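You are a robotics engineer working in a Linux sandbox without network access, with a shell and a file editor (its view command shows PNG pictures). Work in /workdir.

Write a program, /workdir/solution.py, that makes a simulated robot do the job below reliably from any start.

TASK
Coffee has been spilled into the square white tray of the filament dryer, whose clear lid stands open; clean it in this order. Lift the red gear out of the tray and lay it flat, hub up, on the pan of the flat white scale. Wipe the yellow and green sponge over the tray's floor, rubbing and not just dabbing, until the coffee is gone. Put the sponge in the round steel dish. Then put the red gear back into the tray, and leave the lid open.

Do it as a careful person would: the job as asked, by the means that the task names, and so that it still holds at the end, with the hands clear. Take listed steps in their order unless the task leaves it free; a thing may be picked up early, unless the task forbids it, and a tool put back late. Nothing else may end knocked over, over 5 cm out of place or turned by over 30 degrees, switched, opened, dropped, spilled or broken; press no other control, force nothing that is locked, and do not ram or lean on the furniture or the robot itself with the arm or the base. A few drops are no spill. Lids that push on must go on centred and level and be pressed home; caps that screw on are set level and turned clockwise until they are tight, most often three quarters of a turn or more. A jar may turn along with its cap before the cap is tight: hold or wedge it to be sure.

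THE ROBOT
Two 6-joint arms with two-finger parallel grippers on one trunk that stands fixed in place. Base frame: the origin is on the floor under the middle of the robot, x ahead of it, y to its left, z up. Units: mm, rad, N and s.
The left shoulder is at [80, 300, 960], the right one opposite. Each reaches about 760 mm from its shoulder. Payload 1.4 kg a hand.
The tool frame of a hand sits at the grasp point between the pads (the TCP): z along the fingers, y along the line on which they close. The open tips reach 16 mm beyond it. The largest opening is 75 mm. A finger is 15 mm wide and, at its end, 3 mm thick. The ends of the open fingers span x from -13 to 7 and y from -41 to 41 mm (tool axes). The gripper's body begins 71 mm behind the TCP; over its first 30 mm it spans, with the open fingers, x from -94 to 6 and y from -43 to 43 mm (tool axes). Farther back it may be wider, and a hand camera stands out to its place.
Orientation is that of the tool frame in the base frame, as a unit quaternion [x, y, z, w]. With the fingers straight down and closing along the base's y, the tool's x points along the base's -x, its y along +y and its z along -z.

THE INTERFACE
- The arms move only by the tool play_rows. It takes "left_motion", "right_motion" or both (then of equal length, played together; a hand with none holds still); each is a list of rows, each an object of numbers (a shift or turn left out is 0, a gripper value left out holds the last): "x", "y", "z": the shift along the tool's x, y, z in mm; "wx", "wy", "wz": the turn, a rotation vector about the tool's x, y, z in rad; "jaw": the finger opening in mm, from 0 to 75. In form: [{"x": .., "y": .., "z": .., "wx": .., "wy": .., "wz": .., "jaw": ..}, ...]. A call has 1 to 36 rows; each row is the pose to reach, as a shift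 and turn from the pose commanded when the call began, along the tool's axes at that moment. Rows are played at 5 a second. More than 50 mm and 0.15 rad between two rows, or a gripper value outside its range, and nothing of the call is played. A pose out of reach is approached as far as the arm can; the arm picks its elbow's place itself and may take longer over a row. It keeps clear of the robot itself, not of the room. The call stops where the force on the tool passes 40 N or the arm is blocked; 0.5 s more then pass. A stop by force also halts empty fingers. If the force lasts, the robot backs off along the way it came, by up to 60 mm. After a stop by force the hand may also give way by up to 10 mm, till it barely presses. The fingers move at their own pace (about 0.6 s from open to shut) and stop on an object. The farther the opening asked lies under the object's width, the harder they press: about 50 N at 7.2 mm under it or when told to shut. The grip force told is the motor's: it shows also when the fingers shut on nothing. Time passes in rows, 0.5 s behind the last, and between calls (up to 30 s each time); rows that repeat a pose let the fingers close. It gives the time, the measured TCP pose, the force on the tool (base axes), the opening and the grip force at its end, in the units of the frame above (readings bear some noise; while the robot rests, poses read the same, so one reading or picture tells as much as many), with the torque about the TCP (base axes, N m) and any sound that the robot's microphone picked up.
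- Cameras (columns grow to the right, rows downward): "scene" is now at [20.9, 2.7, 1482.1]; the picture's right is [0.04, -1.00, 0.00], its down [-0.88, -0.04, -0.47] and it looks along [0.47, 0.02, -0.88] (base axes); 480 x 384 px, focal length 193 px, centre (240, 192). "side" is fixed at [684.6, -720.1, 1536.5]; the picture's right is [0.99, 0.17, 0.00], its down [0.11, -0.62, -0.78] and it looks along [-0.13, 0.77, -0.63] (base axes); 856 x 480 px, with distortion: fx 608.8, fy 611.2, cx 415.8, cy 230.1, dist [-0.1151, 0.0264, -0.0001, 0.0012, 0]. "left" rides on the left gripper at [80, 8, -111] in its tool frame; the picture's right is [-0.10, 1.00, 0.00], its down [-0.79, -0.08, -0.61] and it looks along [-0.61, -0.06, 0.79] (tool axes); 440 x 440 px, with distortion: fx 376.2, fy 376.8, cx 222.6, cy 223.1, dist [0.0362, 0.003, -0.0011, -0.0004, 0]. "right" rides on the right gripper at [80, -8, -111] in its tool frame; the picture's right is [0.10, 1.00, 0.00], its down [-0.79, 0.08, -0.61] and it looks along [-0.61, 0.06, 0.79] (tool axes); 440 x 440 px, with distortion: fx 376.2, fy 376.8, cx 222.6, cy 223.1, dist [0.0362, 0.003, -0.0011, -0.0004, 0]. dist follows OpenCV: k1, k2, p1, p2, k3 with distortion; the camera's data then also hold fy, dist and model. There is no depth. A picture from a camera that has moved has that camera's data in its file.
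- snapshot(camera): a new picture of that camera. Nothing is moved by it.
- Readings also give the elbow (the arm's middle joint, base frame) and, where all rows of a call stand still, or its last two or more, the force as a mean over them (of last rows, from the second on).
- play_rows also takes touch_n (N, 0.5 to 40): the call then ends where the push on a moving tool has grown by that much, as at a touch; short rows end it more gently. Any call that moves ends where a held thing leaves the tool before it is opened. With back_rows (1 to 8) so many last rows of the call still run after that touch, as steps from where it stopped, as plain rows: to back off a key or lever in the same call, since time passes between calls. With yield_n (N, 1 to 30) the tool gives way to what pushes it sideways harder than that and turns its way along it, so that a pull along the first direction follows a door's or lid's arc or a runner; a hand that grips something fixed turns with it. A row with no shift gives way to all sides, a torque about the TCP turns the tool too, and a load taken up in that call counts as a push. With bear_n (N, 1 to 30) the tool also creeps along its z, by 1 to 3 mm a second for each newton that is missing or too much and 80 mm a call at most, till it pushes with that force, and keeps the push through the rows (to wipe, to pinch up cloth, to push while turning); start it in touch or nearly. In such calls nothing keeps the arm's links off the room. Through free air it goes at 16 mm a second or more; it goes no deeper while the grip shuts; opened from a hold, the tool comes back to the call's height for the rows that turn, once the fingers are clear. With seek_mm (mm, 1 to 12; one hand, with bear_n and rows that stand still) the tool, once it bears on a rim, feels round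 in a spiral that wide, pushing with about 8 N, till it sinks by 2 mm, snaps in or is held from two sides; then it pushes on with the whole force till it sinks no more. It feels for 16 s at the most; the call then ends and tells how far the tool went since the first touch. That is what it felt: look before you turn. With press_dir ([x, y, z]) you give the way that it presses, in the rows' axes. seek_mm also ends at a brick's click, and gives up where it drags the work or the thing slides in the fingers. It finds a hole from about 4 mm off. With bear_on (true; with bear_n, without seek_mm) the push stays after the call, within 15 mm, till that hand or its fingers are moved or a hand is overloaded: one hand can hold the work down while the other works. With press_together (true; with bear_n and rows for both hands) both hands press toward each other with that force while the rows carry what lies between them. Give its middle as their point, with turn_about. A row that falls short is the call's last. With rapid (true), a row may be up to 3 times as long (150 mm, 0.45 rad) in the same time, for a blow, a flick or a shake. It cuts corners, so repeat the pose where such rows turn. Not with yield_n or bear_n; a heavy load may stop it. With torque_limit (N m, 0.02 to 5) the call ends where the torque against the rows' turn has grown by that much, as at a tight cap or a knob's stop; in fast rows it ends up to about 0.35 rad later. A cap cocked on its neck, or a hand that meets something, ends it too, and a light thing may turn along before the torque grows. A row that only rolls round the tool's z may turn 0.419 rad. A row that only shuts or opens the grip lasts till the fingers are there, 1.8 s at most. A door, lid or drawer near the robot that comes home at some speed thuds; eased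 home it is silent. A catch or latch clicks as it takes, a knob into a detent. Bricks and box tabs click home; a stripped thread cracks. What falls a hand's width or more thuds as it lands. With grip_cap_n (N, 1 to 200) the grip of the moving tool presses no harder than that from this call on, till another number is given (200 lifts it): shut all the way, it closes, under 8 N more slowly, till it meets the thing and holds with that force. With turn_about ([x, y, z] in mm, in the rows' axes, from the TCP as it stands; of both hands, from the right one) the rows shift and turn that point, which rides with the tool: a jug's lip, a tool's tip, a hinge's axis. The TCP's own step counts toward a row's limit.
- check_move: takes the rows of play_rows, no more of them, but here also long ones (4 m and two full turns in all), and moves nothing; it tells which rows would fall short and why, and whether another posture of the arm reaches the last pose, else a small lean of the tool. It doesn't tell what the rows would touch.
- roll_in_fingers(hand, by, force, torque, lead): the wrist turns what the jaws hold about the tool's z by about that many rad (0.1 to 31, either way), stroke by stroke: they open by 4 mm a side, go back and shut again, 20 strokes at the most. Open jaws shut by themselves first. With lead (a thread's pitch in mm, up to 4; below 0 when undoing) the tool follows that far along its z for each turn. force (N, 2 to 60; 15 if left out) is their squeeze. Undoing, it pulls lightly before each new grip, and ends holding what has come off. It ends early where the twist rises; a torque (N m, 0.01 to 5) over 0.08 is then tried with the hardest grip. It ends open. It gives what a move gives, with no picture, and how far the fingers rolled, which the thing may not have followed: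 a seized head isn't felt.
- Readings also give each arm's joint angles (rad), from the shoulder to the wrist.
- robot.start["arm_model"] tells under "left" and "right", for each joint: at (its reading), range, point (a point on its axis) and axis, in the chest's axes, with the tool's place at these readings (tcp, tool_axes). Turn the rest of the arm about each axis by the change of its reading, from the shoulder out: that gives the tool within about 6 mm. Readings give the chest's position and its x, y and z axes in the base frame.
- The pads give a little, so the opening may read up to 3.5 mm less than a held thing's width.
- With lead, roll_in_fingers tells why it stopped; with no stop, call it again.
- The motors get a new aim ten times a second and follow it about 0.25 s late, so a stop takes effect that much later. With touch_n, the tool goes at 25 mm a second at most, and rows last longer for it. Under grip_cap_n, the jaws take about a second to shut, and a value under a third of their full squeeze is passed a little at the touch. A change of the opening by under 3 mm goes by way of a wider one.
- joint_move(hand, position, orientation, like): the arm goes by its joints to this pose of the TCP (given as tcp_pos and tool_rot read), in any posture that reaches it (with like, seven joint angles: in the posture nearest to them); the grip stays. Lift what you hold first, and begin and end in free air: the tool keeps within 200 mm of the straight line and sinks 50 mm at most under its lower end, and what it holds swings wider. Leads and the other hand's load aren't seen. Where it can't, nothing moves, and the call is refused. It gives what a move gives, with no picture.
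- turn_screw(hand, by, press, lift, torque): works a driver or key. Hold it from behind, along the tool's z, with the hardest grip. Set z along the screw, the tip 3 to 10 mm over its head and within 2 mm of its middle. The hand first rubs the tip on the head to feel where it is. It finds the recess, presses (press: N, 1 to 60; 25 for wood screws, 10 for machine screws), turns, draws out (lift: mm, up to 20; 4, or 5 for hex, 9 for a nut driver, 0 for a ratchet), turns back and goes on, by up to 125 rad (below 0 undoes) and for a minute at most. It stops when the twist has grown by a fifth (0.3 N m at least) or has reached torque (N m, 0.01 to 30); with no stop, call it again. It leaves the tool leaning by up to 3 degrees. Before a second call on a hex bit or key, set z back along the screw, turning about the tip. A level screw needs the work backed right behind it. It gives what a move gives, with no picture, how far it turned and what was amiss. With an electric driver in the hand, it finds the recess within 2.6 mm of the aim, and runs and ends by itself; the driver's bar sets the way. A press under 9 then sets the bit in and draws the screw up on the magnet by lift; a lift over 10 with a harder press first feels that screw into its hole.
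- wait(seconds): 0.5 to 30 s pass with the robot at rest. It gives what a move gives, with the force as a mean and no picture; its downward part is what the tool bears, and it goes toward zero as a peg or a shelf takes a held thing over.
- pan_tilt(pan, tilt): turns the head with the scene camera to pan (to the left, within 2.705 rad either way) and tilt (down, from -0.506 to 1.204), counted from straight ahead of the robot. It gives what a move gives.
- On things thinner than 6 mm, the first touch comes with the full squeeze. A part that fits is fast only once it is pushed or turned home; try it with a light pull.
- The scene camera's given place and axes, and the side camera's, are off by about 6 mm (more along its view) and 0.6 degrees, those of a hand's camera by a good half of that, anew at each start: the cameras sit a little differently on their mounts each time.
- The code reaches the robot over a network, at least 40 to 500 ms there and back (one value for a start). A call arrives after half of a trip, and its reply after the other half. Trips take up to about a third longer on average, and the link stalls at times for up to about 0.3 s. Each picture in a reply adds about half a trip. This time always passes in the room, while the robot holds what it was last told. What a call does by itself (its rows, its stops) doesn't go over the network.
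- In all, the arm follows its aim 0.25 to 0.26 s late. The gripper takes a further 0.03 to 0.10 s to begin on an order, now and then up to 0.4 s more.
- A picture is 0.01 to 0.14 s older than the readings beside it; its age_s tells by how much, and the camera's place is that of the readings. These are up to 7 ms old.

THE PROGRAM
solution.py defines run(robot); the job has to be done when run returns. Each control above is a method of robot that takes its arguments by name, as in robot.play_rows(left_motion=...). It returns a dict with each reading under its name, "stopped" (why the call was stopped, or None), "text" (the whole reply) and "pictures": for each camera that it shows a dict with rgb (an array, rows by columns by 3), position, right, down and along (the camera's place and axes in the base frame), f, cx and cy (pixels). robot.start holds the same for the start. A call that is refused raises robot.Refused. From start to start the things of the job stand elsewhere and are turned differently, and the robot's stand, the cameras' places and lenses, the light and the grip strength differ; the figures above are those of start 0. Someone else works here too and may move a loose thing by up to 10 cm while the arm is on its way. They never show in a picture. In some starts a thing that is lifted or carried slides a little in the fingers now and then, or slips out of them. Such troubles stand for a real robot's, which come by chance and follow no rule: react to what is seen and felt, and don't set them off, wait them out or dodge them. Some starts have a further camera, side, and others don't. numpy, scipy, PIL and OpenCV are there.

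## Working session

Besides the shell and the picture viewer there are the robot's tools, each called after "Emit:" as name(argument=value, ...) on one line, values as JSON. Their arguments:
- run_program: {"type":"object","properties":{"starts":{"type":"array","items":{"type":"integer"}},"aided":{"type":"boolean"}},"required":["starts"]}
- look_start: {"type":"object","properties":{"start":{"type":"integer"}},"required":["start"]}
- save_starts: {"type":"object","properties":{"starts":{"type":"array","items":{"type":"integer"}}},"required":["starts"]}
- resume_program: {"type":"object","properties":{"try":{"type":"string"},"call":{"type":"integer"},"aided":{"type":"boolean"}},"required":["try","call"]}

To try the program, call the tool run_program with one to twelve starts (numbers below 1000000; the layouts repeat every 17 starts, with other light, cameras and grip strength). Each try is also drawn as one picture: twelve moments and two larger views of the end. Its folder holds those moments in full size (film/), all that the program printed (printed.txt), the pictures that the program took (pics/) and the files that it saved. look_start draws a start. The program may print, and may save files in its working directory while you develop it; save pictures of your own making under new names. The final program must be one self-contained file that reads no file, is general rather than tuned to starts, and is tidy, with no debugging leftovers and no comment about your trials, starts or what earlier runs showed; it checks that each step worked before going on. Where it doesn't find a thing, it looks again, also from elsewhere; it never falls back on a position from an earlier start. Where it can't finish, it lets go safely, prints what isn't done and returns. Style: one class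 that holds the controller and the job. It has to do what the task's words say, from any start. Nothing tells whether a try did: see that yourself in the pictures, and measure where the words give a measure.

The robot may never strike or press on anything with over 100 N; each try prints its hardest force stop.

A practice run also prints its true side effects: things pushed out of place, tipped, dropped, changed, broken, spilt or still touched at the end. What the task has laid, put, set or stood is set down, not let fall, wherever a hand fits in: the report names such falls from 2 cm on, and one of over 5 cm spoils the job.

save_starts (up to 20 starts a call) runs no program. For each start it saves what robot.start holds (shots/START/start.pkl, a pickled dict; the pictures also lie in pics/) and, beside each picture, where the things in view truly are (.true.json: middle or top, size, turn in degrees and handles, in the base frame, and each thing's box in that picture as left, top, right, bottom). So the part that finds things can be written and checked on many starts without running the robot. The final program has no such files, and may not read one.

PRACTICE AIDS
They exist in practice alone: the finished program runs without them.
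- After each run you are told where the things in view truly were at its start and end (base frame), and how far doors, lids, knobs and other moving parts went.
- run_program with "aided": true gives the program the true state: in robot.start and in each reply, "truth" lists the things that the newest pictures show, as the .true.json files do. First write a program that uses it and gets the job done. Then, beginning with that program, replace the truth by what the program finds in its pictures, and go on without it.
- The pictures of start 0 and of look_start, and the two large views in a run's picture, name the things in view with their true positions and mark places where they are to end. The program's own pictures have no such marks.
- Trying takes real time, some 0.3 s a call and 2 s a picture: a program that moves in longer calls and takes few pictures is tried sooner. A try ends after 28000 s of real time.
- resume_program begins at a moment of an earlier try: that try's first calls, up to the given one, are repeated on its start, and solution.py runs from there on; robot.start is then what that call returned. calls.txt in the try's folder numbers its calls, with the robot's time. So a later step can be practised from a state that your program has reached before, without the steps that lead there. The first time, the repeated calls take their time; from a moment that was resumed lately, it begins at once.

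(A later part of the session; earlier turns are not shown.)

Emit:
run_program(starts=[30018,30019,30020,30021,30022,30023,30027,30028,30029,30031])

```text
start 30018: the program ran to its end; ended at 170 s after 116 calls; force stops 0; side effects: none; picture: runs/020_start30018/film.png
truly, at the start (base frame, mm): printed gear middle [530.0, 99.0, 818.0], turned -45.0 degrees; parts scale pan top [356.0, 151.0, 778.0], turned -45.0 degrees; sponge middle [477.0, -178.0, 776.0]; marble dish middle [678.0, -128.0, 781.0], turned 24.0 degrees; dryer chamber top [530.0, 35.0, 809.0], turned -45.0 degrees; printed bearing block middle [361.0, 346.0, 771.0], turned -45.0 degrees; print key middle [484.0, 378.0, 790.0], slid to -0.0 (shut 0.0, open 2.0); printer stop key middle [508.0, 353.0, 790.0], slid to -0.0 (shut 0.0, open 2.0); parts scale middle [343.0, 138.0, 769.0], turned -45.0 degrees; build plate middle [488.0, 488.0, 847.0], turned -45.0 degrees; bed carriage middle [488.0, 488.0, 836.0], slid to 0.0 (shut 0.0, open 130.0); filament spool middle [216.0, 499.0, 782.0], turned -25.0 degrees; filament printer middle [553.0, 522.0, 943.0], turned -45.0 degrees; filament dryer lid middle [632.0, 137.0, 940.0], turned to 105.0 degrees (shut 0.0, open 105.0); parts scale tare button middle [321.0, 38.0, 779.0], slid to -0.0 (shut 0.0, open 2.0); print head middle [531.0, 531.0, 1017.0], slid to 0.0 (shut -60.0, open 60.0)
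truly, at the end (base frame, mm): printed gear middle [532.0, 64.0, 818.0], turned -43.0 degrees; parts scale pan top [356.0, 151.0, 778.0], turned -45.0 degrees; sponge middle [676.0, -123.0, 790.0]; marble dish middle [678.0, -128.0, 781.0], turned 24.0 degrees; dryer chamber top [530.0, 35.0, 809.0], turned -45.0 degrees; printed bearing block middle [361.0, 346.0, 771.0], turned -45.0 degrees; filament spool middle [216.0, 499.0, 782.0], turned -25.0 degrees; parts scale middle [343.0, 138.0, 769.0], turned -45.0 degrees; build plate middle [488.0, 488.0, 847.0], turned -45.0 degrees; bed carriage middle [488.0, 488.0, 836.0], slid to 0.0 (shut 0.0, open 130.0); print head middle [531.0, 531.0, 1017.0], slid to 0.0 (shut -60.0, open 60.0); print head cable middle [561.0, 456.0, 1094.0]; glue stick middle [308.0, 612.0, 808.0], turned -45.0 degrees; parts scale tare button middle [321.0, 38.0, 779.0], slid to -0.0 (shut 0.0, open 2.0); filament tube middle [511.0, 548.0, 1114.0]; printer gantry middle [540.0, 572.0, 1027.0], slid to 0.0 (shut 0.0, open 135.0)
truly, parts that move: print key slides from 0 (shut) to 2 (open) mm: -0 at the start, -0 to -0 on the way, -0 at the end; printer stop key slides from 0 (shut) to 2 (open) mm: -0 at the start, -0 to -0 on the way, -0 at the end; bed carriage slides from 0 (shut) to 130 (open) mm: 0 at the start, 0 to 0 on the way, 0 at the end; filament dryer lid turns from 0 (shut) to 105 (open) degrees: 105 at the start, 105 to 105 on the way, 105 at the end; parts scale tare button slides from 0 (shut) to 2 (open) mm: -0 at the start, -0 to -0 on the way, -0 at the end; print head slides from -60 (shut) to 60 (open) mm: 0 at the start, 0 to 0 on the way, 0 at the end; turntable switch turns from -12 (shut) to 12 (open) degrees: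 -12 at the start, -12 to -12 on the way, -12 at the end; printer gantry slides from 0 (shut) to 135 (open) mm: 0 at the start, 0 to 0 on the way, 0 at the end
All steps are done.

start 30019: the program ran to its end; ended at 201 s after 119 calls; force stops 0; side effects: none; picture: runs/020_start30019/film.png
truly, at the start (base frame, mm): printed gear middle [530.0, 99.0, 818.0], turned -45.0 degrees; parts scale pan top [356.0, 151.0, 778.0], turned -45.0 degrees; sponge middle [503.0, -197.0, 776.0]; marble dish middle [688.0, -168.0, 781.0], turned -138.0 degrees; dryer chamber top [530.0, 35.0, 809.0], turned -45.0 degrees; printed bearing block middle [361.0, 346.0, 771.0], turned -45.0 degrees; printer stop key middle [508.0, 353.0, 790.0], slid to -0.0 (shut 0.0, open 2.0); parts scale middle [343.0, 138.0, 769.0], turned -45.0 degrees; build plate middle [488.0, 488.0, 847.0], turned -45.0 degrees; bed carriage middle [488.0, 488.0, 836.0], slid to 0.0 (shut 0.0, open 130.0); filament spool middle [216.0, 499.0, 782.0], turned -25.0 degrees; filament printer middle [553.0, 522.0, 943.0], turned -45.0 degrees; filament dryer lid middle [632.0, 137.0, 940.0], turned to 105.0 degrees (shut 0.0, open 105.0); parts scale tare button middle [321.0, 38.0, 779.0], slid to -0.0 (shut 0.0, open 2.0); print head middle [531.0, 531.0, 1017.0], slid to 0.0 (shut -60.0, open 60.0); print head cable middle [561.0, 456.0, 1094.0]
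truly, at the end (base frame, mm): printed gear middle [539.0, 69.0, 818.0], turned -41.0 degrees; parts scale pan top [356.0, 151.0, 778.0], turned -45.0 degrees; sponge middle [692.0, -163.0, 790.0]; marble dish middle [688.0, -168.0, 781.0], turned -138.0 degrees; dryer chamber top [530.0, 35.0, 809.0], turned -45.0 degrees; printed bearing block middle [361.0, 346.0, 771.0], turned -45.0 degrees; filament spool middle [216.0, 499.0, 782.0], turned -25.0 degrees; parts scale middle [343.0, 138.0, 769.0], turned -45.0 degrees; build plate middle [488.0, 488.0, 847.0], turned -45.0 degrees; bed carriage middle [488.0, 488.0, 836.0], slid to 0.0 (shut 0.0, open 130.0); print head middle [531.0, 531.0, 1017.0], slid to 0.0 (shut -60.0, open 60.0); glue stick middle [308.0, 612.0, 808.0], turned -45.0 degrees; print head cable middle [561.0, 456.0, 1094.0]; parts scale tare button middle [321.0, 38.0, 779.0], slid to -0.0 (shut 0.0, open 2.0); filament tube middle [511.0, 548.0, 1114.0]; printer gantry middle [540.0, 572.0, 1027.0], slid to 0.0 (shut 0.0, open 135.0)
truly, parts that move: printer stop key slides from 0 (shut) to 2 (open) mm: -0 at the start, -0 to -0 on the way, -0 at the end; bed carriage slides from 0 (shut) to 130 (open) mm: 0 at the start, 0 to 0 on the way, 0 at the end; filament dryer lid turns from 0 (shut) to 105 (open) degrees: 105 at the start, 105 to 105 on the way, 105 at the end; parts scale tare button slides from 0 (shut) to 2 (open) mm: -0 at the start, -0 to -0 on the way, -0 at the end; print head slides from -60 (shut) to 60 (open) mm: 0 at the start, 0 to 0 on the way, 0 at the end; printer switch turns from -12 (shut) to 12 (open) degrees: -12 at the start, -12 to -12 on the way, -12 at the end; print key slides from 0 (shut) to 2 (open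) mm: -0 at the start, -0 to -0 on the way, -0 at the end; turntable switch turns from -12 (shut) to 12 (open) degrees: -12 at the start, -12 to -12 on the way, -12 at the end
All steps are done.

start 30020: the program ran to its end; ended at 211 s after 121 calls; force stops 0; side effects: none; picture: runs/020_start30020/film.png
truly, at the start (base frame, mm): printed gear middle [566.0, 134.0, 818.0], turned -45.0 degrees; parts scale pan top [391.0, 186.0, 778.0], turned -45.0 degrees; sponge middle [537.0, -133.0, 776.0]; marble dish middle [696.0, -71.0, 781.0], turned -139.0 degrees; dryer chamber top [566.0, 71.0, 809.0], turned -45.0 degrees; parts scale tare button middle [356.0, 74.0, 779.0], slid to -0.0 (shut 0.0, open 2.0); parts scale middle [378.0, 173.0, 769.0], turned -45.0 degrees; filament dryer switch middle [447.0, 51.0, 785.0], turned to -12.0 degrees (shut -12.0, open 12.0); printed bearing block middle [396.0, 382.0, 771.0], turned -45.0 degrees; filament dryer middle [566.0, 71.0, 802.0], turned -45.0 degrees
truly, at the end (base frame, mm): printed gear middle [569.0, 99.0, 818.0], turned -43.0 degrees; parts scale pan top [391.0, 186.0, 778.0], turned -45.0 degrees; sponge middle [697.0, -64.0, 790.0]; marble dish middle [696.0, -71.0, 781.0], turned -139.0 degrees; dryer chamber top [566.0, 71.0, 809.0], turned -45.0 degrees; printed bearing block middle [396.0, 382.0, 771.0], turned -45.0 degrees; parts scale middle [378.0, 173.0, 769.0], turned -45.0 degrees; filament spool middle [251.0, 534.0, 782.0], turned -25.0 degrees; printer switch middle [387.0, 542.0, 786.0], turned to -12.0 degrees (shut -12.0, open 12.0); print key middle [519.0, 413.0, 790.0], slid to -0.0 (shut 0.0, open 2.0); printer stop key middle [544.0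, 388.0, 790.0], slid to -0.0 (shut 0.0, open 2.0); parts scale tare button middle [356.0, 74.0, 779.0], slid to -0.0 (shut 0.0, open 2.0); build plate middle [523.0, 523.0, 847.0], turned -45.0 degrees; bed carriage middle [523.0, 523.0, 836.0], slid to 0.0 (shut 0.0, open 130.0); filament dryer switch middle [447.0, 51.0, 785.0], turned to -12.0 degrees (shut -12.0, open 12.0); glue stick middle [343.0, 647.0, 808.0], turned -45.0 degrees
truly, parts that move: parts scale tare button slides from 0 (shut) to 2 (open) mm: -0 at the start, -0 to -0 on the way, -0 at the end; filament dryer switch turns from -12 (shut) to 12 (open) degrees: -12 at the start, -12 to -12 on the way, -12 at the end; printer switch turns from -12 (shut) to 12 (open) degrees: -12 at the start, -12 to -12 on the way, -12 at the end; print key slides from 0 (shut) to 2 (open) mm: -0 at the start, -0 to -0 on the way, -0 at the end; printer stop key slides from 0 (shut) to 2 (open) mm: -0 at the start, -0 to -0 on the way, -0 at the end; bed carriage slides from 0 (shut) to 130 (open) mm: 0 at the start, 0 to 0 on the way, 0 at the end; filament dryer lid turns from 0 (shut) to 105 (open) degrees: 105 at the start, 105 to 105 on the way, 105 at the end; turntable switch turns from -12 (shut) to 12 (open) degrees: -12 at the start, -12 to -12 on the way, -12 at the end
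All steps are done.

start 30021: the program ran to its end; ended at 190 s after 156 calls; force stops 0; side effects: gear red was dragged, not carried; picture: runs/020_start30021/film.png
truly, at the start (base frame, mm): printed gear middle [601.0, 99.0, 818.0], turned -45.0 degrees; parts scale pan top [426.0, 151.0, 778.0], turned -45.0 degrees; sponge middle [531.0, -153.0, 776.0]; marble dish middle [700.0, -225.0, 781.0], turned 123.0 degrees; dryer chamber top [601.0, 35.0, 809.0], turned -45.0 degrees; printed bearing block middle [431.0, 346.0, 771.0], turned -45.0 degrees; print key middle [554.0, 378.0, 790.0], slid to -0.0 (shut 0.0, open 2.0); parts scale middle [414.0, 138.0, 769.0], turned -45.0 degrees; printer stop key middle [579.0, 353.0, 790.0], slid to -0.0 (shut 0.0, open 2.0); build plate middle [559.0, 488.0, 847.0], turned -45.0 degrees; filament spool middle [286.0, 499.0, 782.0], turned -25.0 degrees; bed carriage middle [559.0, 488.0, 836.0], slid to 0.0 (shut 0.0, open 130.0); parts scale tare button middle [392.0, 38.0, 779.0], slid to -0.0 (shut 0.0, open 2.0); glue stick middle [378.0, 612.0, 808.0], turned -45.0 degrees; filament printer middle [624.0, 522.0, 943.0], turned -45.0 degrees; print head middle [601.0, 531.0, 1017.0], slid to 0.0 (shut -60.0, open 60.0)
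truly, at the end (base frame, mm): printed gear middle [666.0, 26.0, 818.0], turned -42.0 degrees; parts scale pan top [426.0, 151.0, 778.0], turned -45.0 degrees; sponge middle [531.0, -153.0, 776.0]; marble dish middle [700.0, -225.0, 781.0], turned 123.0 degrees; dryer chamber top [601.0, 35.0, 809.0], turned -45.0 degrees; printed bearing block middle [431.0, 346.0, 771.0], turned -45.0 degrees; filament spool middle [286.0, 499.0, 782.0], turned -25.0 degrees; parts scale middle [414.0, 138.0, 769.0], turned -45.0 degrees; build plate middle [559.0, 488.0, 847.0], turned -45.0 degrees; bed carriage middle [559.0, 488.0, 836.0], slid to 0.0 (shut 0.0, open 130.0); glue stick middle [378.0, 612.0, 808.0], turned -45.0 degrees; parts scale tare button middle [392.0, 38.0, 779.0], slid to -0.0 (shut 0.0, open 2.0); print head middle [601.0, 531.0, 1017.0], slid to 0.0 (shut -60.0, open 60.0); print head cable middle [632.0, 456.0, 1094.0]; filament tube middle [582.0, 548.0, 1114.0]; printer gantry middle [611.0, 572.0, 1027.0], slid to 0.0 (shut 0.0, open 135.0)
truly, parts that move: print key slides from 0 (shut) to 2 (open) mm: -0 at the start, -0 to -0 on the way, -0 at the end; printer stop key slides from 0 (shut) to 2 (open) mm: -0 at the start, -0 to -0 on the way, -0 at the end; bed carriage slides from 0 (shut) to 130 (open) mm: 0 at the start, 0 to 0 on the way, 0 at the end; parts scale tare button slides from 0 (shut) to 2 (open) mm: -0 at the start, -0 to -0 on the way, -0 at the end; print head slides from -60 (shut) to 60 (open) mm: 0 at the start, 0 to 0 on the way, 0 at the end; printer switch turns from -12 (shut) to 12 (open) degrees: -12 at the start, -12 to -12 on the way, -12 at the end; filament dryer lid turns from 0 (shut) to 105 (open) degrees: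 105 at the start, 105 to 105 on the way, 105 at the end; turntable switch turns from -12 (shut) to 12 (open) degrees: -12 at the start, -12 to -12 on the way, -12 at the end
Stopped: the left hand did not manage its step. Not done: lay the gear on the scale; wipe the tray clean; put the sponge in the dish; put the gear back into the tray; check the result.

start 30022: the program ran to its end; ended at 187 s after 118 calls; force stops 0; side effects: none; picture: runs/020_start30022/film.png
truly, at the start (base frame, mm): printed gear middle [566.0, 134.0, 818.0], turned -45.0 degrees; parts scale pan top [391.0, 186.0, 778.0], turned -45.0 degrees; sponge middle [573.0, -151.0, 776.0]; marble dish middle [770.0, -131.0, 781.0], turned 38.0 degrees; dryer chamber top [566.0, 71.0, 809.0], turned -45.0 degrees; printed bearing block middle [396.0, 382.0, 771.0], turned -45.0 degrees; parts scale middle [378.0, 173.0, 769.0], turned -45.0 degrees; print key middle [519.0, 413.0, 790.0], slid to -0.0 (shut 0.0, open 2.0); printer stop key middle [544.0, 388.0, 790.0], slid to -0.0 (shut 0.0, open 2.0); parts scale tare button middle [356.0, 74.0, 779.0], slid to -0.0 (shut 0.0, open 2.0); build plate middle [523.0, 523.0, 847.0], turned -45.0 degrees; bed carriage middle [523.0, 523.0, 836.0], slid to 0.0 (shut 0.0, open 130.0); filament dryer switch middle [447.0, 51.0, 785.0], turned to -12.0 degrees (shut -12.0, open 12.0); filament spool middle [251.0, 534.0, 782.0], turned -25.0 degrees; filament dryer middle [566.0, 71.0, 802.0], turned -45.0 degrees; filament dryer lid middle [667.0, 172.0, 940.0], turned to 105.0 degrees (shut 0.0, open 105.0)
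truly, at the end (base frame, mm): printed gear middle [562.0, 92.0, 818.0], turned -39.0 degrees; parts scale pan top [391.0, 186.0, 778.0], turned -45.0 degrees; sponge middle [767.0, -138.0, 790.0]; marble dish middle [770.0, -131.0, 781.0], turned 38.0 degrees; dryer chamber top [566.0, 71.0, 809.0], turned -45.0 degrees; printed bearing block middle [396.0, 382.0, 771.0], turned -45.0 degrees; parts scale middle [378.0, 173.0, 769.0], turned -45.0 degrees; filament spool middle [251.0, 534.0, 782.0], turned -25.0 degrees; print key middle [519.0, 413.0, 790.0], slid to -0.0 (shut 0.0, open 2.0); printer stop key middle [544.0, 388.0, 790.0], slid to -0.0 (shut 0.0, open 2.0); parts scale tare button middle [356.0, 74.0, 779.0], slid to -0.0 (shut 0.0, open 2.0); build plate middle [523.0, 523.0, 847.0], turned -45.0 degrees; bed carriage middle [523.0, 523.0, 836.0], slid to 0.0 (shut 0.0, open 130.0); filament dryer switch middle [447.0, 51.0, 785.0], turned to -12.0 degrees (shut -12.0, open 12.0); glue stick middle [343.0, 647.0, 808.0], turned -45.0 degrees; print head cable middle [597.0, 492.0, 1094.0]
truly, parts that move: print key slides from 0 (shut) to 2 (open) mm: -0 at the start, -0 to -0 on the way, -0 at the end; printer stop key slides from 0 (shut) to 2 (open) mm: -0 at the start, -0 to -0 on the way, -0 at the end; parts scale tare button slides from 0 (shut) to 2 (open) mm: -0 at the start, -0 to -0 on the way, -0 at the end; bed carriage slides from 0 (shut) to 130 (open) mm: 0 at the start, 0 to 0 on the way, 0 at the end; filament dryer switch turns from -12 (shut) to 12 (open) degrees: -12 at the start, -12 to -12 on the way, -12 at the end; filament dryer lid turns from 0 (shut) to 105 (open) degrees: 105 at the start, 105 to 105 on the way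, 105 at the end; print head slides from -60 (shut) to 60 (open) mm: 0 at the start, 0 to 0 on the way, 0 at the end; turntable switch turns from -12 (shut) to 12 (open) degrees: -12 at the start, -12 to -12 on the way, -12 at the end
All steps are done.

start 30023: the program ran to its end; ended at 178 s after 120 calls; force stops 0; side effects: none; picture: runs/020_start30023/film.png
truly, at the start (base frame, mm): printed gear middle [530.0, 99.0, 818.0], turned -45.0 degrees; parts scale pan top [356.0, 151.0, 778.0], turned -45.0 degrees; sponge middle [536.0, -232.0, 776.0]; marble dish middle [690.0, -144.0, 781.0], turned 135.0 degrees; dryer chamber top [530.0, 35.0, 809.0], turned -45.0 degrees; printed bearing block middle [361.0, 346.0, 771.0], turned -45.0 degrees; printer stop key middle [508.0, 353.0, 790.0], slid to -0.0 (shut 0.0, open 2.0); parts scale middle [343.0, 138.0, 769.0], turned -45.0 degrees; build plate middle [488.0, 488.0, 847.0], turned -45.0 degrees; bed carriage middle [488.0, 488.0, 836.0], slid to 0.0 (shut 0.0, open 130.0); filament spool middle [216.0, 499.0, 782.0], turned -25.0 degrees; filament printer middle [553.0, 522.0, 943.0], turned -45.0 degrees; filament dryer lid middle [632.0, 137.0, 940.0], turned to 105.0 degrees (shut 0.0, open 105.0); print head middle [531.0, 531.0, 1017.0], slid to 0.0 (shut -60.0, open 60.0); parts scale tare button middle [321.0, 38.0, 779.0], slid to -0.0 (shut 0.0, open 2.0); print head cable middle [561.0, 456.0, 1094.0]
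truly, at the end (base frame, mm): printed gear middle [535.0, 58.0, 818.0], turned -41.0 degrees; parts scale pan top [356.0, 151.0, 778.0], turned -45.0 degrees; sponge middle [693.0, -152.0, 790.0]; marble dish middle [690.0, -144.0, 781.0], turned 135.0 degrees; dryer chamber top [530.0, 35.0, 809.0], turned -45.0 degrees; printed bearing block middle [361.0, 346.0, 771.0], turned -45.0 degrees; filament spool middle [216.0, 499.0, 782.0], turned -25.0 degrees; parts scale middle [343.0, 138.0, 769.0], turned -45.0 degrees; build plate middle [488.0, 488.0, 847.0], turned -45.0 degrees; bed carriage middle [488.0, 488.0, 836.0], slid to 0.0 (shut 0.0, open 130.0); print head middle [531.0, 531.0, 1017.0], slid to 0.0 (shut -60.0, open 60.0); print head cable middle [561.0, 456.0, 1094.0]; glue stick middle [308.0, 612.0, 808.0], turned -45.0 degrees; parts scale tare button middle [321.0, 38.0, 779.0], slid to -0.0 (shut 0.0, open 2.0); filament tube middle [511.0, 548.0, 1114.0]; printer gantry middle [540.0, 572.0, 1027.0], slid to 0.0 (shut 0.0, open 135.0)
truly, parts that move: printer stop key slides from 0 (shut) to 2 (open) mm: -0 at the start, -0 to -0 on the way, -0 at the end; bed carriage slides from 0 (shut) to 130 (open) mm: 0 at the start, 0 to 0 on the way, 0 at the end; filament dryer lid turns from 0 (shut) to 105 (open) degrees: 105 at the start, 105 to 105 on the way, 105 at the end; print head slides from -60 (shut) to 60 (open) mm: 0 at the start, 0 to 0 on the way, 0 at the end; parts scale tare button slides from 0 (shut) to 2 (open) mm: -0 at the start, -0 to -0 on the way, -0 at the end; print key slides from 0 (shut) to 2 (open) mm: -0 at the start, -0 to -0 on the way, -0 at the end; turntable switch turns from -12 (shut) to 12 (open) degrees: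 -12 at the start, -12 to -12 on the way, -12 at the end; printer gantry slides from 0 (shut) to 135 (open) mm: 0 at the start, 0 to 0 on the way, 0 at the end
All steps are done.

start 30027: the program ran to its end; ended at 183 s after 117 calls; force stops 0; side effects: none; picture: runs/020_start30027/film.png
truly, at the start (base frame, mm): printed gear middle [601.0, 99.0, 818.0], turned -45.0 degrees; parts scale pan top [426.0, 151.0, 778.0], turned -45.0 degrees; sponge middle [571.0, -183.0, 776.0]; marble dish middle [786.0, -133.0, 781.0], turned 134.0 degrees; dryer chamber top [601.0, 35.0, 809.0], turned -45.0 degrees; printed bearing block middle [431.0, 346.0, 771.0], turned -45.0 degrees; parts scale middle [414.0, 138.0, 769.0], turned -45.0 degrees; print key middle [554.0, 378.0, 790.0], slid to -0.0 (shut 0.0, open 2.0); printer stop key middle [579.0, 353.0, 790.0], slid to -0.0 (shut 0.0, open 2.0); build plate middle [559.0, 488.0, 847.0], turned -45.0 degrees; filament spool middle [286.0, 499.0, 782.0], turned -25.0 degrees; bed carriage middle [559.0, 488.0, 836.0], slid to 0.0 (shut 0.0, open 130.0); parts scale tare button middle [392.0, 38.0, 779.0], slid to -0.0 (shut 0.0, open 2.0); filament dryer switch middle [482.0, 15.0, 785.0], turned to -12.0 degrees (shut -12.0, open 12.0); glue stick middle [378.0, 612.0, 808.0], turned -45.0 degrees; filament printer middle [624.0, 522.0, 943.0], turned -45.0 degrees
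truly, at the end (base frame, mm): printed gear middle [606.0, 64.0, 818.0], turned -45.0 degrees; parts scale pan top [426.0, 151.0, 778.0], turned -45.0 degrees; sponge middle [787.0, -131.0, 790.0]; marble dish middle [786.0, -133.0, 781.0], turned 134.0 degrees; dryer chamber top [601.0, 35.0, 809.0], turned -45.0 degrees; printed bearing block middle [431.0, 346.0, 771.0], turned -45.0 degrees; filament spool middle [286.0, 499.0, 782.0], turned -25.0 degrees; parts scale middle [414.0, 138.0, 769.0], turned -45.0 degrees; print key middle [554.0, 378.0, 790.0], slid to -0.0 (shut 0.0, open 2.0); build plate middle [559.0, 488.0, 847.0], turned -45.0 degrees; printer stop key middle [579.0, 353.0, 790.0], slid to -0.0 (shut 0.0, open 2.0); bed carriage middle [559.0, 488.0, 836.0], slid to 0.0 (shut 0.0, open 130.0); glue stick middle [378.0, 612.0, 808.0], turned -45.0 degrees; parts scale tare button middle [392.0, 38.0, 779.0], slid to -0.0 (shut 0.0, open 2.0); print head middle [601.0, 531.0, 1017.0], slid to 0.0 (shut -60.0, open 60.0); print head cable middle [632.0, 456.0, 1094.0]
truly, parts that move: print key slides from 0 (shut) to 2 (open) mm: -0 at the start, -0 to -0 on the way, -0 at the end; printer stop key slides from 0 (shut) to 2 (open) mm: -0 at the start, -0 to -0 on the way, -0 at the end; bed carriage slides from 0 (shut) to 130 (open) mm: 0 at the start, 0 to 0 on the way, 0 at the end; parts scale tare button slides from 0 (shut) to 2 (open) mm: -0 at the start, -0 to -0 on the way, -0 at the end; filament dryer switch turns from -12 (shut) to 12 (open) degrees: -12 at the start, -12 to -12 on the way, -12 at the end; print head slides from -60 (shut) to 60 (open) mm: 0 at the start, 0 to 0 on the way, 0 at the end; printer switch turns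 from -12 (shut) to 12 (open) degrees: -12 at the start, -12 to -12 on the way, -12 at the end; filament dryer lid turns from 0 (shut) to 105 (open) degrees: 105 at the start, 105 to 105 on the way, 105 at the end
All steps are done.

start 30028: the program ran to its end; ended at 156 s after 103 calls; force stops 0; side effects: printed gear was let fall 3 cm into its place; picture: runs/020_start30028/film.png
truly, at the start (base frame, mm): printed gear middle [636.0, 134.0, 818.0], turned -45.0 degrees; parts scale pan top [462.0, 186.0, 778.0], turned -45.0 degrees; sponge middle [646.0, -194.0, 776.0]; marble dish middle [795.0, -107.0, 781.0], turned 125.0 degrees; dryer chamber top [636.0, 71.0, 809.0], turned -45.0 degrees; parts scale tare button middle [427.0, 74.0, 779.0], slid to -0.0 (shut 0.0, open 2.0); parts scale middle [449.0, 173.0, 769.0], turned -45.0 degrees; filament dryer switch middle [517.0, 51.0, 785.0], turned to -12.0 degrees (shut -12.0, open 12.0); printed bearing block middle [467.0, 382.0, 771.0], turned -45.0 degrees
truly, at the end (base frame, mm): printed gear middle [609.0, 145.0, 836.0], turned -62.0 degrees; parts scale pan top [462.0, 186.0, 778.0], turned -45.0 degrees; sponge middle [646.0, -194.0, 776.0]; marble dish middle [795.0, -107.0, 781.0], turned 125.0 degrees; dryer chamber top [636.0, 71.0, 809.0], turned -45.0 degrees; printed bearing block middle [467.0, 382.0, 771.0], turned -45.0 degrees; filament spool middle [322.0, 534.0, 782.0], turned -25.0 degrees; parts scale middle [449.0, 173.0, 769.0], turned -45.0 degrees; parts scale tare button middle [427.0, 74.0, 779.0], slid to -0.0 (shut 0.0, open 2.0); print key middle [590.0, 413.0, 790.0], slid to -0.0 (shut 0.0, open 2.0); printer stop key middle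 [614.0, 388.0, 790.0], slid to -0.0 (shut 0.0, open 2.0); glue stick middle [414.0, 647.0, 808.0], turned -45.0 degrees; build plate middle [594.0, 523.0, 847.0], turned -45.0 degrees; bed carriage middle [594.0, 523.0, 836.0], slid to 0.0 (shut 0.0, open 130.0); print head middle [637.0, 566.0, 1017.0], slid to 0.0 (shut -60.0, open 60.0); print head cable middle [667.0, 492.0, 1094.0]
truly, parts that move: parts scale tare button slides from 0 (shut) to 2 (open) mm: -0 at the start, -0 to -0 on the way, -0 at the end; filament dryer switch turns from -12 (shut) to 12 (open) degrees: -12 at the start, -12 to -12 on the way, -12 at the end; print key slides from 0 (shut) to 2 (open) mm: -0 at the start, -0 to -0 on the way, -0 at the end; printer stop key slides from 0 (shut) to 2 (open) mm: -0 at the start, -0 to -0 on the way, -0 at the end; bed carriage slides from 0 (shut) to 130 (open) mm: 0 at the start, 0 to 0 on the way, 0 at the end; print head slides from -60 (shut) to 60 (open) mm: 0 at the start, 0 to 0 on the way, 0 at the end; filament dryer lid turns from 0 (shut) to 105 (open) degrees: 105 at the start, 105 to 105 on the way, 105 at the end; turntable switch turns from -12 (shut) to 12 (open) degrees: -12 at the start, -12 to -12 on the way, -12 at the end
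Stopped: the gear lies where the hand can't get at it. Not done: lay the gear on the scale; wipe the tray clean; put the sponge in the dish; put the gear back into the tray; check the result.

start 30029: the program ran to its end; ended at 236 s after 130 calls; force stops 0; side effects: none; picture: runs/020_start30029/film.png
truly, at the start (base frame, mm): printed gear middle [566.0, 64.0, 818.0], turned -45.0 degrees; parts scale pan top [391.0, 115.0, 778.0], turned -45.0 degrees; sponge middle [577.0, -257.0, 776.0]; marble dish middle [704.0, -129.0, 781.0], turned 133.0 degrees; dryer chamber top [566.0, 0.0, 809.0], turned -45.0 degrees; printed bearing block middle [396.0, 311.0, 771.0], turned -45.0 degrees; print key middle [519.0, 342.0, 790.0], slid to -0.0 (shut 0.0, open 2.0); printer stop key middle [544.0, 317.0, 790.0], slid to -0.0 (shut 0.0, open 2.0); build plate middle [523.0, 453.0, 847.0], turned -45.0 degrees; bed carriage middle [523.0, 453.0, 836.0], slid to 0.0 (shut 0.0, open 130.0); parts scale middle [378.0, 103.0, 769.0], turned -45.0 degrees; filament spool middle [251.0, 463.0, 782.0], turned -25.0 degrees; filament printer middle [588.0, 486.0, 943.0], turned -45.0 degrees; print head middle [566.0, 495.0, 1017.0], slid to 0.0 (shut -60.0, open 60.0); glue stick middle [343.0, 576.0, 808.0], turned -45.0 degrees; filament dryer switch middle [447.0, -20.0, 785.0], turned to -12.0 degrees (shut -12.0, open 12.0)
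truly, at the end (base frame, mm): printed gear middle [569.0, 34.0, 818.0], turned -47.0 degrees; parts scale pan top [391.0, 115.0, 778.0], turned -45.0 degrees; sponge middle [703.0, -133.0, 790.0]; marble dish middle [704.0, -129.0, 781.0], turned 134.0 degrees; dryer chamber top [566.0, 0.0, 809.0], turned -45.0 degrees; printed bearing block middle [396.0, 311.0, 771.0], turned -45.0 degrees; filament spool middle [251.0, 463.0, 782.0], turned -25.0 degrees; print key middle [519.0, 342.0, 790.0], slid to -0.0 (shut 0.0, open 2.0); build plate middle [523.0, 453.0, 847.0], turned -45.0 degrees; bed carriage middle [523.0, 453.0, 836.0], slid to 0.0 (shut 0.0, open 130.0); glue stick middle [343.0, 576.0, 808.0], turned -45.0 degrees; parts scale middle [378.0, 103.0, 769.0], turned -45.0 degrees; printer stop key middle [544.0, 317.0, 790.0], slid to -0.0 (shut 0.0, open 2.0); print head middle [566.0, 495.0, 1017.0], slid to 0.0 (shut -60.0, open 60.0); print head cable middle [597.0, 421.0, 1094.0]; filament tube middle [546.0, 513.0, 1114.0]
truly, parts that move: print key slides from 0 (shut) to 2 (open) mm: -0 at the start, -0 to -0 on the way, -0 at the end; printer stop key slides from 0 (shut) to 2 (open) mm: -0 at the start, -0 to -0 on the way, -0 at the end; bed carriage slides from 0 (shut) to 130 (open) mm: 0 at the start, 0 to 0 on the way, 0 at the end; print head slides from -60 (shut) to 60 (open) mm: 0 at the start, 0 to 0 on the way, 0 at the end; filament dryer switch turns from -12 (shut) to 12 (open) degrees: -12 at the start, -12 to -12 on the way, -12 at the end; printer switch turns from -12 (shut) to 12 (open) degrees: -12 at the start, -12 to -12 on the way, -12 at the end; filament dryer lid turns from 0 (shut) to 105 (open) degrees: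 105 at the start, 105 to 105 on the way, 105 at the end; turntable switch turns from -12 (shut) to 12 (open) degrees: -12 at the start, -12 to -12 on the way, -12 at the end
All steps are done.

start 30031: the program ran to its end; ended at 228 s after 128 calls; force stops 0; side effects: none; picture: runs/020_start30031/film.png
truly, at the start (base frame, mm): printed gear middle [601.0, 99.0, 818.0], turned -45.0 degrees; parts scale pan top [426.0, 151.0, 778.0], turned -45.0 degrees; sponge middle [537.0, -141.0, 776.0]; marble dish middle [758.0, -161.0, 781.0], turned -159.0 degrees; dryer chamber top [601.0, 35.0, 809.0], turned -45.0 degrees; printed bearing block middle [431.0, 346.0, 771.0], turned -45.0 degrees; print key middle [554.0, 378.0, 790.0], slid to -0.0 (shut 0.0, open 2.0); parts scale middle [414.0, 138.0, 769.0], turned -45.0 degrees; printer stop key middle [579.0, 353.0, 790.0], slid to -0.0 (shut 0.0, open 2.0); printer switch middle [422.0, 507.0, 786.0], turned to -12.0 degrees (shut -12.0, open 12.0); filament spool middle [286.0, 499.0, 782.0], turned -25.0 degrees; build plate middle [559.0, 488.0, 847.0], turned -45.0 degrees; bed carriage middle [559.0, 488.0, 836.0], slid to 0.0 (shut 0.0, open 130.0); parts scale tare button middle [392.0, 38.0, 779.0], slid to -0.0 (shut 0.0, open 2.0); filament dryer switch middle [482.0, 15.0, 785.0], turned to -12.0 degrees (shut -12.0, open 12.0); glue stick middle [378.0, 612.0, 808.0], turned -45.0 degrees
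truly, at the end (base frame, mm): printed gear middle [605.0, 62.0, 818.0], turned -49.0 degrees; parts scale pan top [426.0, 151.0, 778.0], turned -45.0 degrees; sponge middle [754.0, -155.0, 790.0]; marble dish middle [758.0, -161.0, 781.0], turned -159.0 degrees; dryer chamber top [601.0, 35.0, 809.0], turned -45.0 degrees; printed bearing block middle [431.0, 346.0, 771.0], turned -45.0 degrees; filament spool middle [286.0, 499.0, 782.0], turned -25.0 degrees; parts scale middle [414.0, 138.0, 769.0], turned -45.0 degrees; printer switch middle [422.0, 507.0, 786.0], turned to -12.0 degrees (shut -12.0, open 12.0); print key middle [554.0, 378.0, 790.0], slid to -0.0 (shut 0.0, open 2.0); build plate middle [559.0, 488.0, 847.0], turned -45.0 degrees; printer stop key middle [579.0, 353.0, 790.0], slid to -0.0 (shut 0.0, open 2.0); bed carriage middle [559.0, 488.0, 836.0], slid to 0.0 (shut 0.0, open 130.0); glue stick middle [378.0, 612.0, 808.0], turned -45.0 degrees; parts scale tare button middle [392.0, 38.0, 779.0], slid to -0.0 (shut 0.0, open 2.0); print head middle [601.0, 531.0, 1017.0], slid to 0.0 (shut -60.0, open 60.0)
truly, parts that move: print key slides from 0 (shut) to 2 (open) mm: -0 at the start, -0 to -0 on the way, -0 at the end; printer stop key slides from 0 (shut) to 2 (open) mm: -0 at the start, -0 to -0 on the way, -0 at the end; printer switch turns from -12 (shut) to 12 (open) degrees: -12 at the start, -12 to -12 on the way, -12 at the end; bed carriage slides from 0 (shut) to 130 (open) mm: 0 at the start, 0 to 0 on the way, 0 at the end; parts scale tare button slides from 0 (shut) to 2 (open) mm: -0 at the start, -0 to -0 on the way, -0 at the end; filament dryer switch turns from -12 (shut) to 12 (open) degrees: -12 at the start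, -12 to -12 on the way, -12 at the end; print head slides from -60 (shut) to 60 (open) mm: 0 at the start, 0 to 0 on the way, 0 at the end; filament dryer lid turns from 0 (shut) to 105 (open) degrees: 105 at the start, 105 to 105 on the way, 105 at the end
All steps are done.
```

```bash
cd /workdir; ls runs | tail -15; python dev/summ.py '020*'; cat dev/summ.py dev/show.py
```

```text
019_start30013
019_start30014
019_start30015
019_start30016
019_start30017
020_start30018
020_start30019
020_start30020
020_start30021
020_start30022
020_start30023
020_start30027
020_start30028
020_start30029
020_start30031
020_start30018 coffee 297 0 | grips 14.70 44.00 14.70 | tsdgsggssggsg | down T-0.60 T6.86 T-0.73 | tray>=0.75(3)
020_start30019 coffee 297 0 | grips 14.70 41.70 14.80 | tsdgsggssggsg | down T0.69 T8.18 T0.45 | tray>=0.75(3)
020_start30020 coffee 296 0 | grips 14.70 42.60 14.40 | tsdgsggssggsg | down T-2.70 T8.18 T-1.92 | tray>=0.74(3)
020_start30021 coffee | grips | tsdgsggggggg | down | tray>=0.72(1)
020_start30022 coffee 314 0 | grips 14.80 45.60 14.70 | tsdgsggssggsg | down T0.13 T-1.65 T1.29 | tray>=0.72(3)
020_start30023 coffee 299 0 | grips 14.50 44.20 14.60 | tsdgsggssggsg | down T-0.54 T6.76 T1.23 | tray>=0.76(3)
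020_start30027 coffee 297 0 | grips 14.70 42.40 14.40 | tsdgsggssggsg | down T0.40 T6.19 T1.21 | tray>=0.76(3)
020_start30028 coffee | grips 15.30 15.30 | tsdgsggggg | down | tray>=0.72(1) 38:stopped in row 6 (left hand): the held t 96:stopped in row 8 (left hand): the held t
020_start30029 coffee 407 0 | grips 14.80 44.80 14.40 | tsdgsgggssggsg | down T0.03 T6.50 T0.84 | tray>=0.74(3)
020_start30031 coffee 330 0 | grips 14.60 46.40 14.40 | tsdgsgggssggsg | down T-2.00 T9.80 T-1.65 | tray>=0.71(3)
import sys,re,glob
for run in sorted(sum((glob.glob('runs/'+a) for a in sys.argv[1:]),[])):
    T=open(run+'/log.txt').read().splitlines()
    cof=[l.split()[1] for l in T if l.startswith('    coffee')]
    takes=[l.split()[3] for l in T if l.startswith('    grip') and l.split()[2]=='0']
    finds=''.join(l.split()[1][0] for l in T if l.startswith('    find'))
    stops=[l.split()[0]+':'+l.split(' bend ')[1][5:45] for l in T if ' bend ' in l and ' err ' in l and len(l.split(' bend ')[1].strip())>5]
    sd=[l.split()[1][0]+l.split()[3] for l in T if l.startswith('    set_down')]
    shares=[float(l.split()[1]) for l in T if l.startswith('    fit_tray')]
    tools=[l.split('tool ')[1] for l in T if l.startswith('    fit_outline')]
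    print(run[5:],'coffee',*cof,'| grips',*takes,'|',finds,'| down',*sd,'| tray>=%.2f(%d)'%(min(shares),len(shares)),*stops)
import sys,pickle,numpy as np,cv2
from PIL import Image
# show.py run n n n ... : pictures of those calls
run=sys.argv[1];L=pickle.load(open(f'runs/{run}/log.pkl','rb'));T=[]
for a in sys.argv[2:]:
    n,_,cam=a.partition(':')
    for t,r in L[1:]:
        if t.split()[0]==n:
            for k,p in r.get('pictures',{}).items():
                if cam and k!=cam: continue
                im=np.asarray(p['rgb'])
                if k=='scene': im=cv2.resize(im[60:260,150:350],(400,400),interpolation=cv2.INTER_CUBIC)
                im=cv2.resize(im,(int(im.shape[1]*400/im.shape[0]),400)).copy()
                cv2.putText(im,t[:30],(4,16),0,.5,(255,255,0),1);T.append(im)
cols=min(len(T),3);T+=[np.zeros_like(T[0])]*(-len(T)%cols)
Image.fromarray(np.vstack([np.hstack(T[i:i+cols]) for i in range(0,len(T),cols)])).save('v/a.png')
```

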